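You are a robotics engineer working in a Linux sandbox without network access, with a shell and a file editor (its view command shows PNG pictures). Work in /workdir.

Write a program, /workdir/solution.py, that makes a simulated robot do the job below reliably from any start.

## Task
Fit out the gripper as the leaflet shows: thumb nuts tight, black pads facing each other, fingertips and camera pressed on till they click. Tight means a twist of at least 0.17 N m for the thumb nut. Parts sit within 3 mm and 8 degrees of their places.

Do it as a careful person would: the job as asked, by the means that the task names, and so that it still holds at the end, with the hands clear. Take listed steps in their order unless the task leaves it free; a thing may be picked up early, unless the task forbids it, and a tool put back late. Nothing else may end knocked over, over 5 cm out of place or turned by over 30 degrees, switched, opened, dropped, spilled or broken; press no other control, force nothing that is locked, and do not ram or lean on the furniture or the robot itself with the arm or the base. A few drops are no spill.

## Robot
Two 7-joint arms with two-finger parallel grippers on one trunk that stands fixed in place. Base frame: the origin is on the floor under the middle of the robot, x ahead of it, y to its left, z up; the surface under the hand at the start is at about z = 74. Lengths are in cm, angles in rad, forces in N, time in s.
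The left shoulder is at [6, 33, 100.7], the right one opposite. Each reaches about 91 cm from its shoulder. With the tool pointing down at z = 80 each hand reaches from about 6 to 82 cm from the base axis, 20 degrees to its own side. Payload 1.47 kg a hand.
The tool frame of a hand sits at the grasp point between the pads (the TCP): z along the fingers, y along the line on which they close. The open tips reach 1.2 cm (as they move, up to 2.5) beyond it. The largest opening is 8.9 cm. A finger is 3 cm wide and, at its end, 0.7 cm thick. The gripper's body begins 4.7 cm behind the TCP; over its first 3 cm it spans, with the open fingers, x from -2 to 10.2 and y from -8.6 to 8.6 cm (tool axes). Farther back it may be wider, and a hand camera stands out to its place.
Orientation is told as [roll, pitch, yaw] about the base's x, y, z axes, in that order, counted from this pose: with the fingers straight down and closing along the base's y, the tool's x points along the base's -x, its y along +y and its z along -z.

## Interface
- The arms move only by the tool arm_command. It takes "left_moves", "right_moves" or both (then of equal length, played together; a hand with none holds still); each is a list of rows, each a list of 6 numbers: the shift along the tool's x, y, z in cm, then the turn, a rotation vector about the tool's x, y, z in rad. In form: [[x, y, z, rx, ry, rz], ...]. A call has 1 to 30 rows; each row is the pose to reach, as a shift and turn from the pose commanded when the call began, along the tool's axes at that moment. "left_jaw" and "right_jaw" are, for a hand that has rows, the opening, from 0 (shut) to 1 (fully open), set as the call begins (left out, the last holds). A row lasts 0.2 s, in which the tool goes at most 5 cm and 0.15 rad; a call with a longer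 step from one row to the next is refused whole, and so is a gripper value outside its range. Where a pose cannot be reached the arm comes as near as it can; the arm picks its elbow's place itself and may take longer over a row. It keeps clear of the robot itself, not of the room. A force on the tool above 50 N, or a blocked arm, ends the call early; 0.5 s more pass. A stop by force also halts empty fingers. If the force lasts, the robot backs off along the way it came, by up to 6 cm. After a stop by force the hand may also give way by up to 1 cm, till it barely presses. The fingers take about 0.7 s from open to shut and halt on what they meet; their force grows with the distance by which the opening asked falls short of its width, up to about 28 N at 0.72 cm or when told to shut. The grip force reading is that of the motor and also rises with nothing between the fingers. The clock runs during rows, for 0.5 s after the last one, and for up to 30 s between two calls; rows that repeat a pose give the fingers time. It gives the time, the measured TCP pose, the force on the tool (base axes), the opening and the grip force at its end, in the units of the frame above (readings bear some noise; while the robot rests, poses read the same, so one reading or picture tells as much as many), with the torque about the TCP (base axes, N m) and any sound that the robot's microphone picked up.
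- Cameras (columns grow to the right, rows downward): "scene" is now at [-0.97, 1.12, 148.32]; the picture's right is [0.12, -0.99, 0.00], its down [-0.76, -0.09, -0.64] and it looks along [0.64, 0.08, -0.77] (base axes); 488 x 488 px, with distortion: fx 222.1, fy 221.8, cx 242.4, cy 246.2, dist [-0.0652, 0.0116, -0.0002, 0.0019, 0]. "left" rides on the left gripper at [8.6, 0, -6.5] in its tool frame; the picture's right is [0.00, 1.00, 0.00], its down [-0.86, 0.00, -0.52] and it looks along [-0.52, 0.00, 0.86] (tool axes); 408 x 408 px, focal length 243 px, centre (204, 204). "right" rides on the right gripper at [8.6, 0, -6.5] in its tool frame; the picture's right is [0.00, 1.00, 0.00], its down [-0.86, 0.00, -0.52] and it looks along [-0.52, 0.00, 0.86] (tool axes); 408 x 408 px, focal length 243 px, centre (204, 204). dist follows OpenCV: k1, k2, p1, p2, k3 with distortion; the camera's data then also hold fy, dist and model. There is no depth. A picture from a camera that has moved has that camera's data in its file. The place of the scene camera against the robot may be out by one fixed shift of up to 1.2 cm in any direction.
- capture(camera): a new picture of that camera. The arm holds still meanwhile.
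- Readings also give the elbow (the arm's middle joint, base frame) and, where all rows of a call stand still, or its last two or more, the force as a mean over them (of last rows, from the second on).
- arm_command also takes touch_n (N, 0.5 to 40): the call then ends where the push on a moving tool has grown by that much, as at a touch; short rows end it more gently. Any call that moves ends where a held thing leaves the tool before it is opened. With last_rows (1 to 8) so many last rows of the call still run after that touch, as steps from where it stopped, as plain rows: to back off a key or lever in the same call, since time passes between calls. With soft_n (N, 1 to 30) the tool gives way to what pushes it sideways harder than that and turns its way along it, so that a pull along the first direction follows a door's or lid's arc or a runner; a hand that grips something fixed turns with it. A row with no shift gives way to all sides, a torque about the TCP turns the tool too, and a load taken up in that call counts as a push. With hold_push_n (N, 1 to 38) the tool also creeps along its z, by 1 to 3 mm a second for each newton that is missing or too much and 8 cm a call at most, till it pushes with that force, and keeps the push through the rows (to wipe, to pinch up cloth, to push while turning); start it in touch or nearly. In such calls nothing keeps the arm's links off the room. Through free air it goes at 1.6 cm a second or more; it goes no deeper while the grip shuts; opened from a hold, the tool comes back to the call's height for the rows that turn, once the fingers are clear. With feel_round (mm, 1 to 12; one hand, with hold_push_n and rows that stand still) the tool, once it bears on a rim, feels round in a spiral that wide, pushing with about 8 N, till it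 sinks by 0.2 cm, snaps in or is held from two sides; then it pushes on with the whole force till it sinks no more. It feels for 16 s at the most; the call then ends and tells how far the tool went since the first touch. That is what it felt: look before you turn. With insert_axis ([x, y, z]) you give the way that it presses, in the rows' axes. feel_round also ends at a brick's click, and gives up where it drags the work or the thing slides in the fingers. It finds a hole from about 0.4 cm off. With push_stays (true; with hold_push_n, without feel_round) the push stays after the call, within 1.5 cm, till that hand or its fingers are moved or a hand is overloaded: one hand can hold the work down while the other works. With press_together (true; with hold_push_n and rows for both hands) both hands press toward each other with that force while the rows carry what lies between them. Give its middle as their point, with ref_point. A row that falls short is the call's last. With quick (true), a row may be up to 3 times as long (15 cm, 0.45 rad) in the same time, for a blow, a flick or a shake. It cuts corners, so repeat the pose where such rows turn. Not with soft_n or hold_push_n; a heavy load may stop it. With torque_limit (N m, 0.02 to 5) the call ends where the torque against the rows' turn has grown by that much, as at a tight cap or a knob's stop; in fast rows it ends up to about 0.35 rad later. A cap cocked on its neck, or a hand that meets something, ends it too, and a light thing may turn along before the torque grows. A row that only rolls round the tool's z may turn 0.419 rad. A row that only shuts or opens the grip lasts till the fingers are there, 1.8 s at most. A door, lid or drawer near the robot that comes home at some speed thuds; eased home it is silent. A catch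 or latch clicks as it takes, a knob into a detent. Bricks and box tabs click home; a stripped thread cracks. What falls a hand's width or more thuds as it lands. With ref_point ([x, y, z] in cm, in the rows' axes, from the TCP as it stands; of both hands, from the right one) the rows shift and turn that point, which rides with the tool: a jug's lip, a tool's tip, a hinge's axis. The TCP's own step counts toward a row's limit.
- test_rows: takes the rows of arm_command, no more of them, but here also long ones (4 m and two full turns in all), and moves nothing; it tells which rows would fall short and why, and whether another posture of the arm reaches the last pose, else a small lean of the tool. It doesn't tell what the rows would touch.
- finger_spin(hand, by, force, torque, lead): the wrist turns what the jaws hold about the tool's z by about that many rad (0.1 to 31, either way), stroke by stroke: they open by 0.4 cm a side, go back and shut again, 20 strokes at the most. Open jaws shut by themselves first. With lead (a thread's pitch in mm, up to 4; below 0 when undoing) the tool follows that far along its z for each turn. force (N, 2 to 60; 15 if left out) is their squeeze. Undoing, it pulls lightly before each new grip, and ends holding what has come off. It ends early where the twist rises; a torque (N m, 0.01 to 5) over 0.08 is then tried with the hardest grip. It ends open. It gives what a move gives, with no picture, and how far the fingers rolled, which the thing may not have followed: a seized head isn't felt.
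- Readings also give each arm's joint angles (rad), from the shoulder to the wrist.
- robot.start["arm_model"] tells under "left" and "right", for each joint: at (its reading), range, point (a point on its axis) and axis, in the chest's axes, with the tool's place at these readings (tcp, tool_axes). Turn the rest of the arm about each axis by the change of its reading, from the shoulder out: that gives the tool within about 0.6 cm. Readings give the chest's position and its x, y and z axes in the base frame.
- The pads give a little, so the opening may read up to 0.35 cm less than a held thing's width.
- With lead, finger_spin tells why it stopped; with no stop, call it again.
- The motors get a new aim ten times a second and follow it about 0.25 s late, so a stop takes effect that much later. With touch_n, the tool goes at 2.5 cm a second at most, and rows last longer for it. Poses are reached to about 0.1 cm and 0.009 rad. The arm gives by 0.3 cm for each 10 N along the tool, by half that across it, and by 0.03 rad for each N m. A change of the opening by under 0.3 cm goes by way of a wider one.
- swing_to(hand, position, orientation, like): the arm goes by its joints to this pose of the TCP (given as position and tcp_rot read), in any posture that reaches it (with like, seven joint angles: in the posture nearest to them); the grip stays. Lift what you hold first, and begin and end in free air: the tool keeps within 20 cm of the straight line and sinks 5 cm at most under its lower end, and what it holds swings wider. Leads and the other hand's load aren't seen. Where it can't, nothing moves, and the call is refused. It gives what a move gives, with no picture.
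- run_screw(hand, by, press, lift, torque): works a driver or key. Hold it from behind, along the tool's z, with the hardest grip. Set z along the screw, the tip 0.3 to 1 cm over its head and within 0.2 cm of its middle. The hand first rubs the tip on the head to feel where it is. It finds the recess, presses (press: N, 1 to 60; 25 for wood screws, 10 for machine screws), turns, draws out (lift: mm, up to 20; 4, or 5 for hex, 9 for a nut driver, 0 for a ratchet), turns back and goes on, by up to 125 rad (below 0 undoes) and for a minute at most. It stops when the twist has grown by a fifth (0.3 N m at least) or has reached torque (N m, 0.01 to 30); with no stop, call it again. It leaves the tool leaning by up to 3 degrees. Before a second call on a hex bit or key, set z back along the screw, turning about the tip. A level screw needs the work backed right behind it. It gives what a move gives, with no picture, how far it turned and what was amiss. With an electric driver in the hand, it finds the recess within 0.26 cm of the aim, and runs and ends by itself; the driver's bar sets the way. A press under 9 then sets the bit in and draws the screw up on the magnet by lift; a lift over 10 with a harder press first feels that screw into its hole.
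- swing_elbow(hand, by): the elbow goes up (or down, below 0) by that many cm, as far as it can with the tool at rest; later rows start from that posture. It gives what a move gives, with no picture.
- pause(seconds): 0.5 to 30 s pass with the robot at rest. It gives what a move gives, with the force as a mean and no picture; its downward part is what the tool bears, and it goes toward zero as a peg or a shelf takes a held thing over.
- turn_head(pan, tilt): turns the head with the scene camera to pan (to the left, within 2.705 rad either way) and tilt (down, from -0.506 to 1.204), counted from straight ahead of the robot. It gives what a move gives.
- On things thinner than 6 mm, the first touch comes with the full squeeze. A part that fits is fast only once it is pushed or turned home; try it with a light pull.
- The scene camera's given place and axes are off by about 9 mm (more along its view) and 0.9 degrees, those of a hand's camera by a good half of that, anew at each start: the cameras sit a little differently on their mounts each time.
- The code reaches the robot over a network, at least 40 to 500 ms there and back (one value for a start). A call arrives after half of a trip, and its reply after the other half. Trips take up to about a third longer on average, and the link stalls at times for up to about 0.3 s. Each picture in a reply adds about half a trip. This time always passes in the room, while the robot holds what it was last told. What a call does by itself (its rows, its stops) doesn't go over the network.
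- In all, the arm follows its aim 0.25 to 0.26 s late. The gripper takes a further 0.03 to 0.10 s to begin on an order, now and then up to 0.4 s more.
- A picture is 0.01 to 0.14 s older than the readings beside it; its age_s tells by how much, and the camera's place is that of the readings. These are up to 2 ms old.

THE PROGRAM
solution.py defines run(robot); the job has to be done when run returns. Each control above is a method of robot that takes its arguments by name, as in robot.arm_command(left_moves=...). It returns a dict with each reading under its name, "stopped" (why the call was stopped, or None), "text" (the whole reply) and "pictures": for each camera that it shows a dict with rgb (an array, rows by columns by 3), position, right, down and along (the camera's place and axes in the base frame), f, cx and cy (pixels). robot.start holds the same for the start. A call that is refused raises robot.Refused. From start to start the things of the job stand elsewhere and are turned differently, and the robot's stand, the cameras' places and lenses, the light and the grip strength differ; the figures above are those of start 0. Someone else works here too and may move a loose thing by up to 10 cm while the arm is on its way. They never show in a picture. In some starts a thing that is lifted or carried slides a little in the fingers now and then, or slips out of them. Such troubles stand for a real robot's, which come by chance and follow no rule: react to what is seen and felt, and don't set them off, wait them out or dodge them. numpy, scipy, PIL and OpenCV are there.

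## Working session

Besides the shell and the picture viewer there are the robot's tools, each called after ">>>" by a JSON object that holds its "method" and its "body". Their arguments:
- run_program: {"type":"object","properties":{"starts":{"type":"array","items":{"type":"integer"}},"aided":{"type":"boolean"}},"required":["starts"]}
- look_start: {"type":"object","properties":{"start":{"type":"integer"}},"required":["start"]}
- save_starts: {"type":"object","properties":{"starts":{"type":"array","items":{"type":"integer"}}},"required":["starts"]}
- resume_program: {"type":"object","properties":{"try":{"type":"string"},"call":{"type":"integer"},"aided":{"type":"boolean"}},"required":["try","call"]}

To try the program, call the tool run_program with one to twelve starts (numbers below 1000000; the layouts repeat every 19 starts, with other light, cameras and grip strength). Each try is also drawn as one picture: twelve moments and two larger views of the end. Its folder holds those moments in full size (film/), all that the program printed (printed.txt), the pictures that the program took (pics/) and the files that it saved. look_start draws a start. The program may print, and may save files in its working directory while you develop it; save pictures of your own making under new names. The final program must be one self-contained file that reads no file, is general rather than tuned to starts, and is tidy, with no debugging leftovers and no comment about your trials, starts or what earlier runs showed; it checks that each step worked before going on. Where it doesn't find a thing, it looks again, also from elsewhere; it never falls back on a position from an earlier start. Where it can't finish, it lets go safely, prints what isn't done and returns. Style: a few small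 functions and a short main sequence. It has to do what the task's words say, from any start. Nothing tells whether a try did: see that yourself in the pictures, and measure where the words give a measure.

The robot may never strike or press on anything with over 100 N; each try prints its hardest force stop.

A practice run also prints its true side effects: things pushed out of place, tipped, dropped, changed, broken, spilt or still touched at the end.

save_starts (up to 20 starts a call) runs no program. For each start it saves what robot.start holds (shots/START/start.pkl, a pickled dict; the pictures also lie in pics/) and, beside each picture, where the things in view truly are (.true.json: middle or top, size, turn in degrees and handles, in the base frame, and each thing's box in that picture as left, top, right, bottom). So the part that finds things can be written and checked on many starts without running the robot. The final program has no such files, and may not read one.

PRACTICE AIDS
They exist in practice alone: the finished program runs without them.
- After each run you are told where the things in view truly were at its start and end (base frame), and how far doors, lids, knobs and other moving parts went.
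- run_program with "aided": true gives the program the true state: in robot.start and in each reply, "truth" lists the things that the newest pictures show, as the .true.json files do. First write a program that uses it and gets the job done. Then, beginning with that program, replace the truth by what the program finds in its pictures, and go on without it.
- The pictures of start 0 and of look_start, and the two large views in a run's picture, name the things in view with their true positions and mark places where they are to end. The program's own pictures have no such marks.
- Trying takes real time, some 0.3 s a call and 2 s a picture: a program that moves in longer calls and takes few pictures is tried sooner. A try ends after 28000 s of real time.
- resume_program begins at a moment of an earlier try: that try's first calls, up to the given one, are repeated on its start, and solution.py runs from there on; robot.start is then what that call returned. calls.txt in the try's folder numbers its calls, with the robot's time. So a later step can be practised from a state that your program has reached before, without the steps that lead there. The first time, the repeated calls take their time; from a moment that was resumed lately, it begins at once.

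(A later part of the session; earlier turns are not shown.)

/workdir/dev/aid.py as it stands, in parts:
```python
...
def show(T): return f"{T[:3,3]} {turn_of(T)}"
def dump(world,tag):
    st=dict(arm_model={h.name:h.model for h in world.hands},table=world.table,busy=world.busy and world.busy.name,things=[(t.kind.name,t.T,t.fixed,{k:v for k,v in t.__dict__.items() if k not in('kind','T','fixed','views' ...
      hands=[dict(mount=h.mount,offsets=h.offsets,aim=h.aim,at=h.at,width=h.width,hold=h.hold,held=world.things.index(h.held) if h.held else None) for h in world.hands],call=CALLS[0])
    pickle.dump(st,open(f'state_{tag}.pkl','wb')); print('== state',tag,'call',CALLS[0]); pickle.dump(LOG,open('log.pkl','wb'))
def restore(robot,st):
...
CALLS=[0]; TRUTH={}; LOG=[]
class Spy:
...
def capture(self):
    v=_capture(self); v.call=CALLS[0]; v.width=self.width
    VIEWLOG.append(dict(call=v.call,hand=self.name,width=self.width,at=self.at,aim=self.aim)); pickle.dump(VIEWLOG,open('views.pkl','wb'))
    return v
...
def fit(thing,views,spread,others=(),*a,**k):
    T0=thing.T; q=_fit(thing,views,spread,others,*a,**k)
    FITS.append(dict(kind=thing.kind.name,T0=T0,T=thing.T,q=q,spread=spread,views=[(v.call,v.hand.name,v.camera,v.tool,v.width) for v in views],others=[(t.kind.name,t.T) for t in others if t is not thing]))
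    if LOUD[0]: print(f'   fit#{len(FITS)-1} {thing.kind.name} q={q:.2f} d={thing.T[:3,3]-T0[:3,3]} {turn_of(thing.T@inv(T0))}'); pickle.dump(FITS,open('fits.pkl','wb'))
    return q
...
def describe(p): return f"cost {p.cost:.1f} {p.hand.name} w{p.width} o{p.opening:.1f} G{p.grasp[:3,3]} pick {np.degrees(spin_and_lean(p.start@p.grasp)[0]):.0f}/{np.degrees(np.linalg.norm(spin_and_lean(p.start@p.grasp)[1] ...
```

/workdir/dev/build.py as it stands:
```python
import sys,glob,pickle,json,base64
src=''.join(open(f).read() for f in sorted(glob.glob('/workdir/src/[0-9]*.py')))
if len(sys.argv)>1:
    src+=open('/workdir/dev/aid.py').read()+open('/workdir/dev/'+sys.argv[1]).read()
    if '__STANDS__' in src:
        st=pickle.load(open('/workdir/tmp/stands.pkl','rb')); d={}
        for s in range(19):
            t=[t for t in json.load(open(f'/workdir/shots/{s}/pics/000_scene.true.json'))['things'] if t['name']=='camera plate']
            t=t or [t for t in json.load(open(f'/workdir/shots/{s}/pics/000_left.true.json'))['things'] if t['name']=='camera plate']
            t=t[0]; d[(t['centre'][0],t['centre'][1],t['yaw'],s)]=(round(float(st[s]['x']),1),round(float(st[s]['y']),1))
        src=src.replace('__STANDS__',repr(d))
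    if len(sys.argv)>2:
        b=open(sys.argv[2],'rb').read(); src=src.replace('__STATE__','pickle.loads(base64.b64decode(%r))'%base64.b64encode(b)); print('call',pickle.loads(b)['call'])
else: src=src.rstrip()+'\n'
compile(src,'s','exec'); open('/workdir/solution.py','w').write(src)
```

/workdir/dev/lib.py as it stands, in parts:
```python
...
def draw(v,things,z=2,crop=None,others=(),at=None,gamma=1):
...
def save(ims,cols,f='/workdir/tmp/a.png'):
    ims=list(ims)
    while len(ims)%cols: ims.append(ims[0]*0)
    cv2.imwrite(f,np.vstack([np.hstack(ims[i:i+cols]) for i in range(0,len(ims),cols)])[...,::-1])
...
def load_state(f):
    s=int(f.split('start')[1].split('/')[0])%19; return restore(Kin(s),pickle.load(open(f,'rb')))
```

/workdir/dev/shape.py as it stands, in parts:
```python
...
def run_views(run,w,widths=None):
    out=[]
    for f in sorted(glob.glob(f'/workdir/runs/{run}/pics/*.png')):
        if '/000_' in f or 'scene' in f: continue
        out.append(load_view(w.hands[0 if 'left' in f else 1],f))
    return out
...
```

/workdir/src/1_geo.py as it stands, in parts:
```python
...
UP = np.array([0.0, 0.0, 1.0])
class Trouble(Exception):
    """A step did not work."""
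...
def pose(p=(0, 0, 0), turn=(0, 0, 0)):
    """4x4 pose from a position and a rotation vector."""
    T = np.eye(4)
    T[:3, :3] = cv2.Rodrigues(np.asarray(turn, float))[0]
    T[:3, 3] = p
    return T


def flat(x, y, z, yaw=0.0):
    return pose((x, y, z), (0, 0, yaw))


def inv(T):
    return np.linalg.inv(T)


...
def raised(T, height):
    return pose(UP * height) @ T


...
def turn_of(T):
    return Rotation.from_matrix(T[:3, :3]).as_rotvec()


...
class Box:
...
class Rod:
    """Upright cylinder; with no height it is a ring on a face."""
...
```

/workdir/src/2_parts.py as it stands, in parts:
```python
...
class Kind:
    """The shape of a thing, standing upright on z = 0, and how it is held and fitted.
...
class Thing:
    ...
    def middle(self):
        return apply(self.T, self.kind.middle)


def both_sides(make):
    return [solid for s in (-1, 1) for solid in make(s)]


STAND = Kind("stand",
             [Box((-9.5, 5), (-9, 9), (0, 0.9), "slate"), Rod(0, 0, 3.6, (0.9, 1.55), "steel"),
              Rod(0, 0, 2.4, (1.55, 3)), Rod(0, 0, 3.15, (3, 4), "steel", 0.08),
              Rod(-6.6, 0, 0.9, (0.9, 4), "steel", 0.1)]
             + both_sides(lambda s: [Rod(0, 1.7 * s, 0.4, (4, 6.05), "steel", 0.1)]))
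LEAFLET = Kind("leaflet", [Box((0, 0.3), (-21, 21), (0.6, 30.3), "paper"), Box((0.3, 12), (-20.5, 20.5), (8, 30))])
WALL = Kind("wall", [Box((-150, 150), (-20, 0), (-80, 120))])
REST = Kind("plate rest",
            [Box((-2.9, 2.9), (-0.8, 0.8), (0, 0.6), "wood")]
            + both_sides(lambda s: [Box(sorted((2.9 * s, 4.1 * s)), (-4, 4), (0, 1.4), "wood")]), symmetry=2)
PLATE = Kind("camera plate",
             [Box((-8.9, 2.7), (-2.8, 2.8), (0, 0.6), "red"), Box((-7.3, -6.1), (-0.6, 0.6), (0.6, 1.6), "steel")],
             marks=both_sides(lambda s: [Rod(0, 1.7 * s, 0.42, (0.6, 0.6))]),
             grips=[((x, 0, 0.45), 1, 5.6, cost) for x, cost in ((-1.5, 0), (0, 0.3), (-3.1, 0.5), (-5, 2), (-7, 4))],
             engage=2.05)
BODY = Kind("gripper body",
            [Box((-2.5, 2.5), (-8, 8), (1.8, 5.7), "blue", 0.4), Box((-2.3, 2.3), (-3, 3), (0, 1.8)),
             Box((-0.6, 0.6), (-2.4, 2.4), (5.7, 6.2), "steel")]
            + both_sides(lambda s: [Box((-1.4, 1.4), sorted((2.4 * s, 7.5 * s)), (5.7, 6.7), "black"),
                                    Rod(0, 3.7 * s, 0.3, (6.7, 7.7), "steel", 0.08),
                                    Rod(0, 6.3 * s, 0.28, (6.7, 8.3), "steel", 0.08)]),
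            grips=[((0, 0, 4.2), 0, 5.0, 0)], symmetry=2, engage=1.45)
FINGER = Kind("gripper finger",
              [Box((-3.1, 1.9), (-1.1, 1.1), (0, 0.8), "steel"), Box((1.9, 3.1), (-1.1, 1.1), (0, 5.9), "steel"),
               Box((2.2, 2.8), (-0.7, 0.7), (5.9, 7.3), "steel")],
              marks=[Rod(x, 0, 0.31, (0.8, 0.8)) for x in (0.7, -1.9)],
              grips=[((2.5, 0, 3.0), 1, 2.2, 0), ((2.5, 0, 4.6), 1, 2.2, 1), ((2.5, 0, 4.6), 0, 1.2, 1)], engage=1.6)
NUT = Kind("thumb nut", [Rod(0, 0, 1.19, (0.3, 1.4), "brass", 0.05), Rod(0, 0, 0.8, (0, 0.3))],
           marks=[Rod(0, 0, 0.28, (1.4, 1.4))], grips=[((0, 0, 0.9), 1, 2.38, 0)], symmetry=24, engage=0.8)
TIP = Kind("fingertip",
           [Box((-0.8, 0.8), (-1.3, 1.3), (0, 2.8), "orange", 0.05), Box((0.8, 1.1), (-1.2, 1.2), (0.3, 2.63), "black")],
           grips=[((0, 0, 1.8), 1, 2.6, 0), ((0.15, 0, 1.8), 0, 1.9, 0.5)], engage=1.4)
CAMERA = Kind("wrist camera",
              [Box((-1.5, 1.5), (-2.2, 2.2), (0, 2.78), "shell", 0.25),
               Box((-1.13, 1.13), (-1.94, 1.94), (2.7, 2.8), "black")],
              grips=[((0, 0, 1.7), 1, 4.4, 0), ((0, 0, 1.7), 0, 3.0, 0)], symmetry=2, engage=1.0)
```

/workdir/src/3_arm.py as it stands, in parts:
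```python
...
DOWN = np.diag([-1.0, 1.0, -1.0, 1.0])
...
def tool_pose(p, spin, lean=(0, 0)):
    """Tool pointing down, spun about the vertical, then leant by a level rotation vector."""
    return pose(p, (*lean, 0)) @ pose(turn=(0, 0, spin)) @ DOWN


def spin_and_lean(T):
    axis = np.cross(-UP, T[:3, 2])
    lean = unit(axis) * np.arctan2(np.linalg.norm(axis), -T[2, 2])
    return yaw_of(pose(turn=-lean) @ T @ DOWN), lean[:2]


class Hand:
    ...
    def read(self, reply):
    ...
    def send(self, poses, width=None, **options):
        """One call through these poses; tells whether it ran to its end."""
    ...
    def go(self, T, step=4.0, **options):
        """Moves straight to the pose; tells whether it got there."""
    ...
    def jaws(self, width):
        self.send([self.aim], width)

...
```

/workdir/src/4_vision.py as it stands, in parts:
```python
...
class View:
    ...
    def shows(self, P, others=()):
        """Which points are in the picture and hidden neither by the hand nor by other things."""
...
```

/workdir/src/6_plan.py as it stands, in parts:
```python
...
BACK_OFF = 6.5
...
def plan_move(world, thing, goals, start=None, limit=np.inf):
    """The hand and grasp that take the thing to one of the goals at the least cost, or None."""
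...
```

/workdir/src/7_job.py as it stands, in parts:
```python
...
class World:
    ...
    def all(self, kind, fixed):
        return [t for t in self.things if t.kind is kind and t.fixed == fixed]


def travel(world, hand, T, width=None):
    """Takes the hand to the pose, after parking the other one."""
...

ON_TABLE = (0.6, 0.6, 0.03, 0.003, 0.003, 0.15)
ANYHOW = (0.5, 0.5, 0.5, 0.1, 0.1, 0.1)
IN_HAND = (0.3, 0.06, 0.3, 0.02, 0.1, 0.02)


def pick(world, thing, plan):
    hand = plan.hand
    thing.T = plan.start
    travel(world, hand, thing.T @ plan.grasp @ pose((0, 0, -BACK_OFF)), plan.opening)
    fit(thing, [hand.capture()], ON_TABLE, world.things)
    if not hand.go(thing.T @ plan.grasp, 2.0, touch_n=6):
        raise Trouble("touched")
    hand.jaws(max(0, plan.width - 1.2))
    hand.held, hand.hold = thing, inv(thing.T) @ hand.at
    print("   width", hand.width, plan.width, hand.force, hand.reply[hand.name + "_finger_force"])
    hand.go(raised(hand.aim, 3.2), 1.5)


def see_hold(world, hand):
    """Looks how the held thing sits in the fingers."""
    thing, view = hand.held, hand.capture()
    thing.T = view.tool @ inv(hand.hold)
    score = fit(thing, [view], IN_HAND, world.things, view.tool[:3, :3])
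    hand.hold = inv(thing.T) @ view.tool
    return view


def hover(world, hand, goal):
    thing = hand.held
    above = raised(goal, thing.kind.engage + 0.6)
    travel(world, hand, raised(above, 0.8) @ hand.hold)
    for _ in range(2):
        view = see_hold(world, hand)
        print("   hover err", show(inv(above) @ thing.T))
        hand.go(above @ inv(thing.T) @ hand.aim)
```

```bash
cd /workdir/src && python3 - <<'EOF'
s=open('2_parts.py').read()
a=s.index('STAND = Kind('); 
s=s[:a]+'''STAND = Kind("stand",
             [Box((-9.49, 4.98), (-8.99, 8.99), (0, 0.92), "slate"), Rod(0, 0, 3.6, (0.9, 1.58), "steel"),
              Rod(0, 0, 2.4, (1.58, 3)), Rod(0, 0, 3.16, (3, 4), "steel", 0.1),
              Rod(-6.6, 0, 0.9, (0.9, 4), "steel", 0.1)]
             + both_sides(lambda s: [Rod(0, 1.7 * s, 0.39, (3.7, 6.1), "steel", 0.2)]))
LEAFLET = Kind("leaflet", [Box((0, 0.3), (-21, 21), (0.6, 30.3), "paper"), Box((0.3, 12), (-20.5, 20.5), (8, 30))])
WALL = Kind("wall", [Box((-150, 150), (-20, 0), (-80, 120))])
REST = Kind("plate rest",
            [Box((-2.9, 2.9), (-0.8, 0.8), (0, 0.6), "wood")]
            + both_sides(lambda s: [Box(sorted((2.9 * s, 4.1 * s)), (-4, 4), (0, 1.4), "wood")]), symmetry=2)
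PLATE = Kind("camera plate",
             [Box((-8.8, 2.8), (-2.8, 2.8), (0, 0.69), "red"),
              Box((-7.17, -6.03), (-0.57, 0.57), (0.4, 1.62), "steel", 0.09)],
             marks=both_sides(lambda s: [Rod(0, 1.7 * s, 0.42, (0.69, 0.69))]),
             grips=[((x, 0, 0.5), 1, 5.6, cost) for x, cost in ((-1.5, 0), (0, 0.3), (-3, 0.5), (-5, 2), (-7, 4))],
             engage=2.1)
BODY = Kind("gripper body",
            [Box((-2.47, 2.47), (-7.97, 7.97), (1.75, 5.7), "blue", 0.42), Box((-2.3, 2.3), (-3, 3), (0, 1.75)),
             Box((-0.62, 0.62), (-3, 3), (5, 6.2), "steel")]
            + both_sides(lambda s: [Box((-1.4, 1.4), sorted((2.41 * s, 7.5 * s)), (5.3, 6.7), "black", 0.06),
                                    Rod(0, 3.7 * s, 0.3, (6.3, 7.7), "steel", 0.15),
                                    Rod(0, 6.3 * s, 0.29, (6.3, 8.33), "steel", 0.15)]),
            grips=[((0, 0, 4.2), 0, 5.0, 0)], symmetry=2, engage=1.4)
FINGER = Kind("gripper finger",
              [Box((-3.11, 2.2), (-1.1, 1.1), (0, 0.79), "steel", 0.03),
               Box((1.93, 3.08), (-1.1, 1.1), (0, 5.87), "steel", 0.03),
               Box((2.22, 2.78), (-0.7, 0.7), (5.6, 7.31), "steel", 0.07)],
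              marks=[Rod(x, 0, 0.305, (0.79, 0.79)) for x in (0.7, -1.9)],
              grips=[((2.5, 0, 4.6), 0, 1.2, 0), ((2.5, 0, 3.0), 1, 2.2, 3), ((2.5, 0, 4.6), 1, 2.2, 4)], engage=1.6)
NUT = Kind("thumb nut", [Rod(0, 0, 1.2, (0.45, 1.41), "brass", 0.08), Rod(0, 0, 0.75, (0, 0.45))],
           marks=[Rod(0, 0, 0.28, (1.41, 1.41))], grips=[((0, 0, 0.95), 1, 2.4, 0)], symmetry=24, engage=0.8)
TIP = Kind("fingertip",
           [Box((-0.8, 0.8), (-1.27, 1.27), (0, 2.79), "orange", 0.03),
            Box((0.8, 1.06), (-1.17, 1.17), (0.39, 2.75), "black")],
           grips=[((0, 0, 1.8), 1, 2.6, 0), ((0.15, 0, 1.8), 0, 1.9, 0.5)], engage=1.4)
CAMERA = Kind("wrist camera",
              [Box((-1.5, 1.5), (-2.2, 2.2), (0, 2.85), "shell", 0.28),
               Box((-1.13, 1.13), (-1.93, 1.93), (2.7, 2.86), "black")],
              grips=[((0, 0, 1.7), 1, 4.4, 0), ((0, 0, 1.7), 0, 3.0, 0)], symmetry=2, engage=0.9)


'''
open('2_parts.py','w').write(s)
EOF
cd ../dev; cat > t7.py <<'EOF'
from shape import *
w=load_state('/workdir/runs/010_start16/state_survey.pkl'); views=run_views('006_start16',w); ims=[]
for kind,n in ((TIP,6),(CAMERA,3),(NUT,3)):
    t=[t for t in w.things if t.kind is kind][-1]; t.T[2,3]=74
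    vs=sorted([v for v in views if v.shows(t.middle[None])[0]],key=lambda v:np.linalg.norm(v.eye-t.middle))[:n]
    print(fit(t,vs,ON_TABLE,w.things)); ims+=[draw(v,[t],5 if kind is not CAMERA else 3.6,390,gamma=.8) for v in vs]
save(ims,4)
EOF
python3 t7.py
```

```text
0.70188683
0.79461086
0.7735849
```

View /workdir/tmp/a.png

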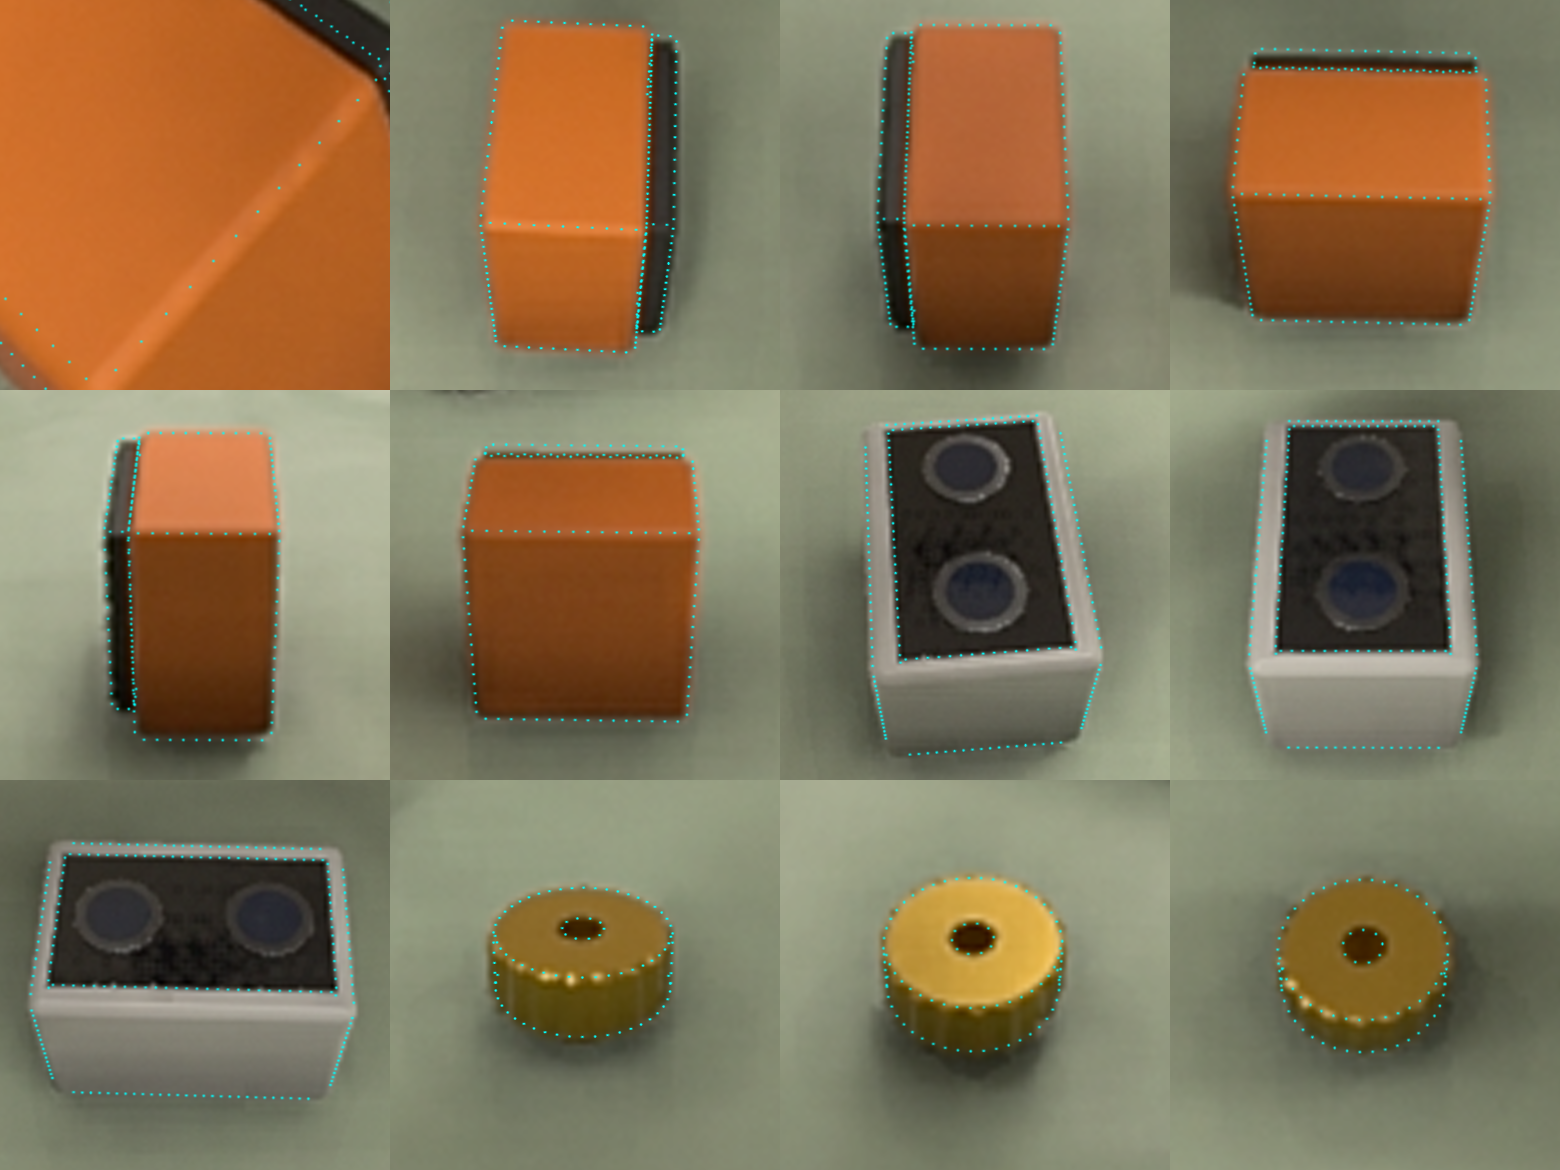

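```bash
cd /workdir/src && python3 - <<'EOF'
s=open('2_parts.py').read()
s=s.replace('''Box((-0.8, 0.8), (-1.27, 1.27), (0, 2.79), "orange", 0.03),
            Box((0.8, 1.06), (-1.17, 1.17), (0.39, 2.75), "black")]''','''Box((-0.81, 0.81), (-1.29, 1.29), (0, 2.81), "orange", 0.09),
            Box((0.6, 1.08), (-1.19, 1.19), (0.37, 2.72), "black", 0.07)]''')
open('2_parts.py','w').write(s)
s=open('7_job.py').read()
a=s.index('ON_TABLE =')
s=s[:a]+'''ON_TABLE = (0.6, 0.6, 0.03, 0.003, 0.003, 0.15)
ON_PINS = (0.1, 0.1, 0.02, 0.002, 0.002, 0.03)
ANYHOW = (0.5, 0.5, 0.5, 0.1, 0.1, 0.1)
IN_HAND = (0.08, 0.05, 0.08, 0.01, 0.03, 0.01)


def pick(world, thing, plan):
    hand = plan.hand
    thing.T = plan.start
    travel(world, hand, thing.T @ plan.grasp @ pose((0, 0, -BACK_OFF)), plan.opening)
    fit(thing, [hand.capture()], ON_TABLE, world.things)
    if not hand.go(thing.T @ plan.grasp, 2.0, touch_n=6):
        raise Trouble("touched")
    hand.jaws(max(0, plan.width - 1.2))
    hand.held, hand.hold = thing, inv(thing.T) @ hand.at
    print("   width", hand.width, plan.width, hand.force, hand.reply[hand.name + "_finger_force"])
    hand.go(raised(hand.aim, 3.2), 1.5)


def see_hold(world, hand):
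    """Looks how the held thing sits in the fingers."""
    thing, view = hand.held, hand.capture()
    thing.T = view.tool @ inv(hand.hold)
    score = fit(thing, [view], IN_HAND, world.things, view.tool[:3, :3])
    hand.hold = inv(thing.T) @ view.tool
    return view


def hover(world, hand, support, seat):
    thing = hand.held
    travel(world, hand, raised(support.T @ seat, thing.kind.engage + 1.2) @ hand.hold)
    for _ in range(2):
        view = see_hold(world, hand)
        if support.kind is not STAND:
            fit(support, [view], ON_PINS, world.things, reaches=(3, 2, 1.5))
        above = raised(support.T @ seat, thing.kind.engage + 0.4)
        print("   hover err", show(inv(above) @ thing.T))
        hand.go(above @ inv(thing.T) @ hand.aim)


'''
open('7_job.py','w').write(s)
EOF
cd ../dev; cat > e5.py <<'EOF'
ST=__STATE__
def status(h,goal,tag):
    P=h.at@inv(h.hold); print(f'   {tag}: part-goal',P[:3,3]-goal[:3,3],turn_of(P@inv(goal)),'F',h.force,'Tq',h.reply[h.name+'_torque'],'w',h.width,'t',h.reply['time'])
def bring(w,thing,support,seat,force=10):
    t=_time.time(); plan=plan_move(w,thing,support.T@seat@thing.kind.twins); print(thing.kind.name,describe(plan),round(_time.time()-t,1))
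    pick(w,thing,plan); h=plan.hand; seat=inv(support.T)@plan.goal
    hover(w,h,support,seat); h.send([h.aim]); dump(w,'hover'+str(CALLS[0])); goal=support.T@seat
    h.go(raised(h.aim,-thing.kind.engage-1.2),0.4,touch_n=force); status(h,goal,'down')
    return plan,h,goal
def leave(w,h,thing,plan,goal):
    h.jaws(plan.opening); h.held=None; thing.fixed=True; thing.T=goal
    h.go(h.aim@pose((0,0,-BACK_OFF)),2)
    fit(thing,[h.capture()],ON_PINS,w.things); print('   after',show(inv(goal)@thing.T))
    h.send([h.aim]); dump(w,'done'+str(CALLS[0]))
def put(w,thing,support,seat,force=10):
    plan,h,goal=bring(w,thing,support,seat,force)
    if (h.at@inv(h.hold))[2,3]-goal[2,3]>.25:
        h.send([h.aim]*2,hold_push_n=force,feel_round=2,insert_axis=(h.aim[:3,:3].T@-UP).tolist()); status(h,goal,'felt')
    see_hold(w,h); print('   seen',show(inv(goal)@thing.T))
    leave(w,h,thing,plan,goal)
EOF
cp e5.py e6.py; cat >> e6.py <<'EOF'
def run(robot):
    robot=Spy(robot,ST); w=restore(robot,ST); S=w.things[0].T
    plate=w.all(PLATE,True)[0]; plate.T=S@flat(0,0,4)
    body=w.all(BODY,True)[0]; body.T=S@flat(0,0,4.7)
    for s in (1,-1): put(w,w.all(FINGER,False)[0],body,flat(0,4.4*s,6.7,-s*np.pi/2))
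    nut=w.all(NUT,False)[1]; plan,h,goal=bring(w,nut,body,flat(0,-6.3,7.5),4); h.send([h.aim]); dump(w,'nut')
EOF
cd ..; python3 dev/build.py e6.py runs/013_start16/state_done_body145.pkl
```

```text
call 145
```

>>> {"method": "resume_program", "body": {"try": "013_start16", "call": 145, "aided": true}}

```text
start 16: the program ran to its end; ended at 281 s after 76 calls; force stops 0; side effects: gr nut1 is still touched; picture: runs/014_start16/film.png
truly, at the start (base frame, cm): camera plate middle [51.1, 20.2, 74.8], turned -178.0 degrees; gripper body middle [68.9, 30.3, 78.1], turned -160.0 degrees; gripper finger middle [71.6, -13.0, 77.6], turned 95.0 degrees; gripper finger middle [57.3, -29.8, 77.6], turned -76.0 degrees; thumb nut middle [56.0, 6.6, 74.7], turned 111.0 degrees; fingertip middle [46.8, -24.1, 75.4], turned 157.0 degrees; thumb nut middle [64.7, -13.5, 74.7], turned -42.0 degrees; fingertip middle [52.9, -7.4, 75.4], turned 24.0 degrees; wrist camera middle [44.7, -12.2, 75.4], turned -38.0 degrees; plate rest middle [58.8, 18.5, 74.7], turned -90.0 degrees
truly, at the end (base frame, cm): camera plate middle [63.8, 1.5, 78.8], turned -90.0 degrees; gripper body middle [66.8, 1.5, 82.8], turned 90.0 degrees; gripper finger middle [66.8, 5.9, 89.0], turned 89.0 degrees; gripper finger middle [66.8, -3.0, 89.0], turned -89.0 degrees; thumb nut middle [56.0, 6.6, 74.7], turned 111.0 degrees; fingertip middle [46.8, -24.1, 75.4], turned 157.0 degrees; thumb nut middle [66.8, -4.8, 87.5], turned 0.0 degrees; fingertip middle [52.9, -7.4, 75.4], turned 24.0 degrees; wrist camera middle [44.7, -12.2, 75.4], turned -38.0 degrees; gripper leaflet middle [90.7, 1.0, 87.3], turned -90.0 degrees; plate rest middle [58.8, 18.5,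 74.7], turned -90.0 degrees
-0.008] [ 0.001 -0.001 -0.   ]
   hover err [-0.076 -0.031  0.02 ] [-0.001  0.005  0.   ]
== state hover172 call 172
   [173 arm_co] row 7 (right hand): touch; 
   down: part-goal [-0.028  0.094  0.109] [-0.003 -0.002  0.001] F [ 0.9 -2.   0.7] Tq [-0.11, 0.02, 0.0] w 1.18 t 227.8
   fit#5 gripper finger q=0.91 d=[-0.029  0.005 -0.021] [0.001 0.001 0.001]
   seen [-0.051 -0.039  0.113] [-0.    -0.     0.004]
   fit#6 gripper finger q=0.93 d=[-0.06   0.096  0.007] [ 0.    -0.     0.002]
   after [-0.096 -0.06   0.007] [0.    0.    0.002]
== state done180 call 180
gripper finger cost 2.9 right w1.2 o3.0 G[2.5   0.313 6.374] pick -166/10 place 180/10 0.3
   fit#7 gripper finger q=0.82 d=[0.039 0.025 0.008] [0.    0.    0.001]
   width 1.18 1.2 [-0.9  0.8  0. ] 27.7
   fit#8 gripper finger q=0.93 d=[-0.01  -0.095  0.049] [ 0.004  0.003 -0.008]
   fit#9 gripper body q=0.78 d=[-0.044  0.059 -0.005] [-0.    -0.001  0.007]
   hover err [-0.107 -0.085  0.82 ] [ 0.005 -0.006 -0.01 ]
   fit#10 gripper finger q=0.92 d=[ 0.003 -0.003  0.005] [-0. -0. -0.]
   fit#11 gripper body q=0.82 d=[ 0.033  0.008 -0.001] [ 0.    -0.     0.004]
   hover err [-0.009  0.075 -0.014] [ 0.004  0.003 -0.014]
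== state hover195 call 195
   [196 arm_co] row 7 (right hand): touch; 
   down: part-goal [0.075 0.033 0.084] [-0.001 -0.008  0.003] F [ 0.  -0.8  0.7] Tq [-0.02, 0.02, 0.07] w 1.18 t 253.3
   fit#12 gripper finger q=0.93 d=[-0.051 -0.017  0.024] [-0.005  0.01  -0.   ]
   seen [-0.041  0.056  0.094] [0.003 0.005 0.005]
   fit#13 gripper finger q=0.90 d=[-0.073 -0.066  0.004] [-0.     0.     0.004]
   after [-0.066  0.074  0.005] [0.    0.    0.004]
== state done203 call 203
thumb nut cost 1.2 right w2.4 o4.2 G[0.    0.    2.752] pick -162/0 place -120/0 0.2
   fit#14 thumb nut q=0.80 d=[-0.002  0.024 -0.002] [-0.  0.  0.]
   width 2.39 2.4 [-0.3 -0.4 -0.3] 28.0
   fit#15 thumb nut q=0.85 d=[ 0.012 -0.042  0.052] [-0.009  0.007 -0.   ]
   fit#16 gripper body q=0.74 d=[-0.007 -0.007  0.006] [ 0.    -0.001 -0.007]
   hover err [-0.237  0.214  0.975] [-0.001 -0.008  0.008]
   fit#17 thumb nut q=0.83 d=[ 0.008 -0.002  0.006] [ 0.002  0.001 -0.   ]
   fit#18 gripper body q=0.67 d=[-0.014 -0.009  0.001] [0.    0.    0.001]
   hover err [ 0.014 -0.013  0.014] [-0.002 -0.007 -0.002]
== state hover219 call 219
   [220 arm_co] row 4 (right hand): touch; 
   down: part-goal [ 0.099 -0.02   0.606] [ 0.006 -0.004 -0.001] F [-1.  -0.1  0.5] Tq [0.0, 0.0, -0.03] w 2.39 t 280.2
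== state nut call 221
```

```bash
cd /workdir/dev; cp e5.py e7.py; cat >> e7.py <<'EOF'
def run(robot):
    robot=Spy(robot,ST); w=restore(robot,ST); h=w.busy; nut=h.held; body=w.all(BODY,True)[0]; goal=body.T@flat(0,-6.3,7.5)
    def st(tag):
        t=[t for t in h.reply.get('truth',[]) if 'nut' in t['name'] and t['centre'][2]>80]
        print(tag,'tcp',h.at[:3,3],'spin %.2f'%spin_and_lean(h.at)[0],'w',h.width,'F',h.force,h.reply['right_torque'],'t',h.reply['time'],[(x['centre'],x['yaw'],x['tilt']) for x in t])
    st('0')
    h.go(pose(goal[:3,3],(0,0,-np.pi/2+.75-spin_and_lean(h.aim)[0]))@pose(-goal[:3,3])@h.aim); st('turned back')
    for by in (1.0,1.4,3.0,6.0):
        h.read(robot.finger_spin(hand='right',by=by,lead=1.0,torque=0.25)); h.aim=h.at; st(f'spin {by}')
        h.capture(); print([(x['centre'],x['yaw'],x['tilt']) for x in TRUTH['last'] if 'nut' in x['name'] and x['centre'][2]>80])
EOF
cd ..; python3 dev/build.py e7.py runs/014_start16/state_nut.pkl
```

```text
call 221
```

>>> {"method": "resume_program", "body": {"try": "014_start16", "call": 221, "aided": true}}

```text
start 16: the program ran to its end; ended at 365 s after 15 calls; force stops 0; side effects: none; picture: runs/015_start16/film.png
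truly, at the start (base frame, cm): camera plate middle [51.1, 20.2, 74.8], turned -178.0 degrees; gripper body middle [68.9, 30.3, 78.1], turned -160.0 degrees; gripper finger middle [71.6, -13.0, 77.6], turned 95.0 degrees; gripper finger middle [57.3, -29.8, 77.6], turned -76.0 degrees; thumb nut middle [56.0, 6.6, 74.7], turned 111.0 degrees; fingertip middle [46.8, -24.1, 75.4], turned 157.0 degrees; thumb nut middle [64.7, -13.5, 74.7], turned -42.0 degrees; fingertip middle [52.9, -7.4, 75.4], turned 24.0 degrees; wrist camera middle [44.7, -12.2, 75.4], turned -38.0 degrees; plate rest middle [58.8, 18.5, 74.7], turned -90.0 degrees
truly, at the end (base frame, cm): camera plate middle [63.8, 1.5, 78.8], turned -90.0 degrees; gripper body middle [66.8, 1.5, 82.8], turned 89.0 degrees; gripper finger middle [66.9, 5.9, 89.0], turned 89.0 degrees; gripper finger middle [66.8, -2.9, 89.0], turned -89.0 degrees; thumb nut middle [56.0, 6.6, 74.7], turned 111.0 degrees; fingertip middle [46.8, -24.1, 75.4], turned 157.0 degrees; thumb nut middle [66.8, -4.8, 87.3], turned 50.0 degrees; fingertip middle [52.9, -7.4, 75.4], turned 24.0 degrees; wrist camera middle [44.7, -12.2, 75.4], turned -38.0 degrees; gripper leaflet middle [90.7, 1.0, 87.3], turned -90.0 degrees; plate rest middle [58.8, 18.5, 74.7], turned -90.0 degrees
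0 tcp [66.72 -4.93 89.38] spin -2.10 w 2.39 F [1.1 0.5 0. ] [0.01, -0.03, -0.02] t 281.0 [([66.8, -4.8, 87.5], 0.0, 0)]
turned back tcp [66.85 -4.8  89.36] spin -0.82 w 2.39 F [-0.5  1.2 -2.6] [-0.01, 0.02, -0.02] t 285.7 [([66.9, -4.8, 87.5], 3.0, 0)]
   [225 finger] fingers rolled: 0.995 | strokes: 1
spin 1.0 tcp [66.85 -4.78 89.34] spin -1.82 w 3.54 F [-0.2  0.2  0.4] [-0.04, 0.01, 0.0] t 292.0 [([66.8, -4.8, 87.5], -55.0, 0)]
[([66.8, -4.8, 87.5], -55.0, 0)]
   [228 finger] fingers rolled: 1.396 | strokes: 3
spin 1.4 tcp [66.79 -4.83 89.4 ] spin 2.78 w 3.54 F [0.4 0.7 0.1] [-0.01, 0.01, 0.01] t 307.2 [([66.8, -4.8, 87.5], -154.0, 0)]
[([66.8, -4.8, 87.5], -154.0, 0)]
   [231 finger] fingers rolled: 3.002 | strokes: 3
spin 3.0 tcp [66.71 -4.84 89.33] spin 1.86 w 3.54 F [ 0.5 -0.1  0.1] [0.0, -0.02, -0.03] t 323.9 [([66.7, -4.8, 87.4], 33.0, 0)]
[([66.7, -4.8, 87.4], 33.0, 0)]
   [234 finger] fingers rolled: 6.004 | strokes: 4
spin 6.0 tcp [66.85 -4.6  89.75] spin 1.12 w 5.53 F [0.7 0.  0.9] [-0.01, 0.01, 0.02] t 364.3 [([66.8, -4.8, 87.3], 50.0, 0)]
[([66.8, -4.8, 87.3], 50.0, 0)]
```

```bash
cd /workdir/dev; python3 - <<'EOF'
import pickle,numpy as np
for n,k,r in pickle.load(open('/workdir/runs/015_start16/log.pkl','rb'))[:5]:
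    print(n,{a:(np.round(b[-1],2),len(b)) if 'moves' in a else b for a,b in k.items() if a not in('like','position','orientation')},r.get('time'),r.get('right_tcp_rot'),r.get('right_torque'),r.get('right_finger_force'),[(x['centre'],x['yaw']) for x in r.get('truth',[]) if 'nut' in x['name'] and x['centre'][2]>80])
EOF
cp e5.py e7.py; cat >> e7.py <<'EOF'
def run(robot):
    robot=Spy(robot,ST); w=restore(robot,ST); h=w.busy; nut=h.held; body=w.all(BODY,True)[0]; goal=body.T@flat(0,-6.3,7.5)
    def st(tag):
        t=[t for t in h.reply.get('truth',[]) if 'nut' in t['name'] and t['centre'][2]>80]
        print(tag,h.at[:3,3].round(2),'s%.2f'%spin_and_lean(h.at)[0],'w',h.width,'F',h.force,'Tz',h.reply['right_torque'][2],'t',h.reply['time'],[(x['centre'][2],x['yaw']) for x in t])
    z=(h.at@inv(h.hold))[2,3]; G=np.eye(4); G[:3,:3]=DOWN[:3,:3]; G[2,3]=2.752
    def at(spin,z): return flat(goal[0,3],goal[1,3],z,spin)@G
    a,b=-np.pi/2+.8,-np.pi/2-.8; s0=spin_and_lean(h.aim)[0]
    h.send([at(s,z) for s in np.linspace(s0,b,4)[1:]]); st('first'); turned=s0-b
    for i in range(30):
        zz=z-turned*.1/2/np.pi
        h.send([h.aim]+[at(s,zz) for s in np.linspace(b,a,5)[1:]],3.2)
        n=5 if zz-goal[2,3]>.2 else 22
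        ok=h.send([h.aim]+[at(s,zz-(a-s)*.1/2/np.pi) for s in np.linspace(a,b,n)[1:]],1.2,torque_limit=.2); turned+=a-spin_and_lean(h.at)[0]
        if i%3==0 or not ok: st(f'{i} {turned:.1f}')
        if not ok: break
    h.send([h.aim]*3); st('hold'); dump(w,'tight')
    for lim in (.1,.1,.1,.1):
        s0=spin_and_lean(h.aim)[0]; h.send([at(s0-.015*k,zz) for k in range(1,12)],torque_limit=lim); st('more')
EOF
cd ..; python3 dev/build.py e7.py runs/014_start16/state_nut.pkl
```

```text
swing_to {'hand': 'right'} 282.1 [0.002, 0.017, -2.093] [-0.02, 0.03, 0.05] 27.7 [([66.8, -4.8, 87.5], 0.0)]
swing_to {'hand': 'right'} 282.9 [0.002, 0.019, -2.095] [0.02, 0.03, 0.04] 27.2 [([66.9, -4.8, 87.5], 0.0)]
arm_command {'right_moves': (array([ 0.11,  0.01,  0.  ,  0.02,  0.01, -1.27]), 11)} 285.7 [0.005, 0.016, -0.819] [-0.01, 0.02, -0.02] 28.0 [([66.9, -4.8, 87.5], 3.0)]
finger_spin {'hand': 'right', 'by': 1.0, 'lead': 1.0, 'torque': 0.25} 292.0 [-0.016, 0.011, -1.82] [-0.04, 0.01, 0.0] 0.1 [([66.8, -4.8, 87.5], -55.0)]
arm_command {'right_moves': (array([-0.,  0.,  0.,  0.,  0.,  0.]), 1)} 292.8 [-0.016, 0.011, -1.82] [-0.01, -0.01, 0.0] 0.0 [([66.8, -4.8, 87.5], -55.0)]
call 221
```

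>>> {"method": "resume_program", "body": {"try": "014_start16", "call": 221, "aided": true}}

```text
start 16: the program ran to its end; ended at 403 s after 54 calls; force stops 0; side effects: gr nut1 is still touched; picture: runs/016_start16/film.png
truly, at the start (base frame, cm): camera plate middle [51.1, 20.2, 74.8], turned -178.0 degrees; gripper body middle [68.9, 30.3, 78.1], turned -160.0 degrees; gripper finger middle [71.6, -13.0, 77.6], turned 95.0 degrees; gripper finger middle [57.3, -29.8, 77.6], turned -76.0 degrees; thumb nut middle [56.0, 6.6, 74.7], turned 111.0 degrees; fingertip middle [46.8, -24.1, 75.4], turned 157.0 degrees; thumb nut middle [64.7, -13.5, 74.7], turned -42.0 degrees; fingertip middle [52.9, -7.4, 75.4], turned 24.0 degrees; wrist camera middle [44.7, -12.2, 75.4], turned -38.0 degrees; plate rest middle [58.8, 18.5, 74.7], turned -90.0 degrees
truly, at the end (base frame, cm): camera plate middle [63.8, 1.5, 78.8], turned -90.0 degrees; gripper body middle [66.8, 1.5, 82.8], turned 89.0 degrees; gripper finger middle [66.9, 5.9, 89.0], turned 88.0 degrees; gripper finger middle [66.7, -2.9, 89.0], turned -90.0 degrees; thumb nut middle [56.0, 6.6, 74.7], turned 111.0 degrees; fingertip middle [46.8, -24.1, 75.4], turned 157.0 degrees; thumb nut middle [66.7, -4.8, 86.9], turned -17.0 degrees; fingertip middle [52.9, -7.4, 75.4], turned 24.0 degrees; wrist camera middle [44.7, -12.2, 75.4], turned -38.0 degrees; gripper leaflet middle [90.7, 1.0, 87.3], turned -90.0 degrees; plate rest middle [58.8, 18.5, 74.7], turned -90.0 degrees
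first [66.68 -4.78 89.46] s-2.37 w 2.39 F [-1.1  1.1 -4. ] Tz 0.05 t 282.1 [(87.6, -16.0)]
0 1.9 [66.68 -4.8  89.56] s-2.37 w 2.4 F [0.9 0.3 0.9] Tz 0.01 t 285.8 [(87.5, -108.0)]
3 6.7 [66.68 -4.81 89.49] s-2.37 w 2.38 F [ 0.7 -1.4  0.2] Tz 0.05 t 296.6 [(87.4, -25.0)]
6 11.5 [66.69 -4.75 89.43] s-2.37 w 2.31 F [ 0.3  0.2 -0.2] Tz -0.04 t 308.1 [(87.3, 59.0)]
9 16.3 [66.71 -4.79 89.38] s-2.37 w 2.36 F [-0.3  0.7  2.5] Tz 0.0 t 318.8 [(87.2, 146.0)]
12 21.1 [66.67 -4.8  89.22] s-2.37 w 2.41 F [ 0.2 -0.2  0.4] Tz -0.02 t 329.9 [(87.2, -126.0)]
15 25.9 [66.65 -4.79 89.07] s-2.37 w 2.36 F [-0.6 -2.2 -0.1] Tz 0.02 t 340.7 [(87.1, -34.0)]
18 30.7 [66.65 -4.81 89.04] s-2.37 w 2.38 F [ 2.7  2.3 -0.4] Tz 0.01 t 361.9 [(87.0, 51.0)]
21 35.5 [66.67 -4.82 88.95] s-2.37 w 2.4 F [-0.6 -0.3  0.8] Tz 0.0 t 382.8 [(86.9, 136.0)]
   [270 arm_co] row 20 (right hand): the torque grew by the amount asked; 
23 38.4 [66.7  -4.77 88.88] s-2.13 w 2.36 F [ 1.7 -0.1 -0.3] Tz -0.07 t 397.6 [(86.9, -16.0)]
hold [66.7  -4.77 88.88] s-2.13 w 2.36 F [ 2.8 -0.6 -0.3] Tz -0.02 t 398.8 [(86.9, -16.0)]
== state tight call 271
   [272 arm_co] row 3 (right hand): the torque grew by the amount asked; 
more [66.7  -4.75 88.88] s-2.14 w 2.36 F [ 0.9  1.  -0.4] Tz -0.04 t 399.9 [(86.9, -17.0)]
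   [273 arm_co] row 3 (right hand): the torque grew by the amount asked; 
more [66.68 -4.77 88.88] s-2.16 w 2.36 F [ 0.7 -0.2 -0.3] Tz -0.03 t 401.0 [(86.9, -17.0)]
   [274 arm_co] row 3 (right hand): the torque grew by the amount asked; 
more [66.68 -4.79 88.89] s-2.17 w 2.36 F [ 0.   0.5 -0.2] Tz 0.04 t 402.1 [(86.9, -17.0)]
   [275 arm_co] row 3 (right hand): the torque grew by the amount asked; 
more [66.68 -4.79 88.89] s-2.17 w 2.36 F [0.8 0.4 0. ] Tz -0.04 t 403.1 [(86.9, -17.0)]
```

```bash
cd /workdir/dev; cp e5.py e7.py; cat >> e7.py <<'EOF'
def run(robot):
    robot=Spy(robot,ST); w=restore(robot,ST); h=w.busy; nut=h.held; body=w.all(BODY,True)[0]; goal=body.T@flat(0,-6.3,7.5)
    def st(tag):
        t=[t for t in h.reply.get('truth',[]) if 'nut' in t['name'] and t['centre'][2]>80]
        print(tag,'s%.3f'%spin_and_lean(h.at)[0],'aim%.3f'%spin_and_lean(h.aim)[0],'w',h.width,'F',h.force,'T',h.reply['right_torque'],[(x['centre'][2],x['yaw']) for x in t])
    for i,d in enumerate([.01]*8+[.02]*6+[.04]*6):
        T=h.aim@pose(turn=(0,0,d)); h.send([T]*4); h.aim=T; st(i)
EOF
cd ..; python3 dev/build.py e7.py runs/016_start16/state_tight.pkl
```

```text
call 271
```

>>> {"method": "resume_program", "body": {"try": "016_start16", "call": 271, "aided": true}}

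```text
start 16: the program ran to its end; ended at 427 s after 20 calls; force stops 0; side effects: gr nut1 is still touched; picture: runs/017_start16/film.png
truly, at the start (base frame, cm): camera plate middle [51.1, 20.2, 74.8], turned -178.0 degrees; gripper body middle [68.9, 30.3, 78.1], turned -160.0 degrees; gripper finger middle [71.6, -13.0, 77.6], turned 95.0 degrees; gripper finger middle [57.3, -29.8, 77.6], turned -76.0 degrees; thumb nut middle [56.0, 6.6, 74.7], turned 111.0 degrees; fingertip middle [46.8, -24.1, 75.4], turned 157.0 degrees; thumb nut middle [64.7, -13.5, 74.7], turned -42.0 degrees; fingertip middle [52.9, -7.4, 75.4], turned 24.0 degrees; wrist camera middle [44.7, -12.2, 75.4], turned -38.0 degrees; plate rest middle [58.8, 18.5, 74.7], turned -90.0 degrees
truly, at the end (base frame, cm): camera plate middle [63.8, 1.5, 78.8], turned -90.0 degrees; gripper body middle [66.8, 1.5, 82.8], turned 89.0 degrees; gripper finger middle [66.9, 5.9, 89.0], turned 88.0 degrees; gripper finger middle [66.7, -2.9, 89.0], turned -91.0 degrees; thumb nut middle [56.0, 6.6, 74.7], turned 111.0 degrees; fingertip middle [46.8, -24.1, 75.4], turned 157.0 degrees; thumb nut middle [66.7, -4.8, 86.9], turned -24.0 degrees; fingertip middle [52.9, -7.4, 75.4], turned 24.0 degrees; wrist camera middle [44.7, -12.2, 75.4], turned -38.0 degrees; gripper leaflet middle [90.7, 1.0, 87.3], turned -90.0 degrees; plate rest middle [58.8, 18.5, 74.7], turned -90.0 degrees
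0 s-2.135 aim-2.141 w 2.35 F [-1.7  0.   0.3] T [-0.01, -0.01, 0.09] [(86.9, -17.0)]
1 s-2.140 aim-2.151 w 2.35 F [-0.8 -0.5  0.7] T [-0.01, -0.01, 0.08] [(86.9, -17.0)]
2 s-2.152 aim-2.161 w 2.35 F [0.5 0.3 0.6] T [0.02, 0.01, 0.13] [(86.9, -17.0)]
3 s-2.161 aim-2.171 w 2.35 F [-0.1 -0.8 -0.5] T [0.04, 0.05, 0.11] [(86.9, -18.0)]
4 s-2.170 aim-2.181 w 2.35 F [0.1 0.1 0. ] T [0.07, 0.03, 0.11] [(86.9, -18.0)]
5 s-2.185 aim-2.191 w 2.35 F [0.7 0.  0.4] T [-0.01, 0.02, 0.09] [(86.9, -18.0)]
6 s-2.192 aim-2.201 w 2.35 F [ 0.8 -0.7  1. ] T [0.04, 0.03, 0.12] [(86.9, -19.0)]
7 s-2.199 aim-2.211 w 2.35 F [-1.1 -0.6  0. ] T [0.03, -0.04, 0.17] [(86.9, -19.0)]
8 s-2.224 aim-2.231 w 2.35 F [1.2 0.8 0. ] T [-0.07, 0.0, 0.16] [(86.9, -20.0)]
9 s-2.239 aim-2.251 w 2.35 F [ 0.4 -0.4  0. ] T [-0.06, -0.02, 0.19] [(86.9, -20.0)]
10 s-2.262 aim-2.271 w 2.35 F [-1.1 -2.8 -0.7] T [-0.03, -0.01, 0.1] [(86.9, -21.0)]
11 s-2.281 aim-2.291 w 2.35 F [ 0.2 -0.5  0.7] T [-0.11, -0.06, 0.16] [(86.9, -22.0)]
12 s-2.300 aim-2.311 w 2.35 F [ 0.6 -1.3  0.1] T [0.03, 0.05, 0.16] [(86.9, -22.0)]
13 s-2.323 aim-2.331 w 2.4 F [0.2 2.5 0.7] T [-0.01, -0.03, 0.15] [(86.9, -23.0)]
14 s-2.362 aim-2.371 w 2.4 F [-0.5  0.  -0.6] T [0.0, 0.0, 0.12] [(86.9, -23.0)]
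15 s-2.402 aim-2.411 w 2.4 F [-2.4  1.8 -1.6] T [0.0, 0.09, 0.17] [(87.0, -23.0)]
16 s-2.438 aim-2.451 w 2.4 F [-1.2 -0.1 -0.2] T [0.0, -0.01, 0.2] [(87.0, -23.0)]
17 s-2.479 aim-2.491 w 2.4 F [-1.9 -1.1  0.3] T [0.04, 0.01, 0.16] [(87.0, -24.0)]
18 s-2.520 aim-2.531 w 2.4 F [-1.4 -1.6  0.3] T [0.0, 0.02, 0.08] [(86.9, -24.0)]
19 s-2.566 aim-2.571 w 2.4 F [-0.9 -0.6 -0.6] T [0.05, 0.06, 0.03] [(86.9, -24.0)]
```

```bash
cd /workdir/dev; cp e5.py e7.py; cat >> e7.py <<'EOF'
def run(robot):
    robot=Spy(robot,ST); w=restore(robot,ST); h=w.busy; nut=h.held; body=w.all(BODY,True)[0]; goal=body.T@flat(0,-6.3,7.5)
    def st(tag):
        t=[t for t in h.reply.get('truth',[]) if 'nut' in t['name'] and t['centre'][2]>80]
        print(tag,'s%.3f'%spin_and_lean(h.at)[0],'w',h.width,'ff',h.reply['right_finger_force'],'F',h.force,'T',h.reply['right_torque'],[(x['centre'][2],x['yaw']) for x in t])
    c=h.at[:3,3].copy()
    def at(s): return tool_pose(c,s)
    a=-np.pi/2+.6
    def back(): h.send([h.aim]+[at(s) for s in np.linspace(spin_and_lean(h.aim)[0],a,5)[1:]],3.2)
    for lim in (.2,.25,.3,.35,.4):
        back(); h.send([h.aim]*2,0); h.send([at(a-.06*k) for k in range(1,19)],torque_limit=lim); st(f'own {lim}')
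    for tq in (.25,.35):
        back(); h.read(robot.finger_spin(hand='right',by=1.0,lead=1.0,torque=tq,force=60)); h.aim=h.at; st(f'spin {tq}')
EOF
cd ..; python3 dev/build.py e7.py runs/016_start16/state_tight.pkl
```

```text
call 271
```

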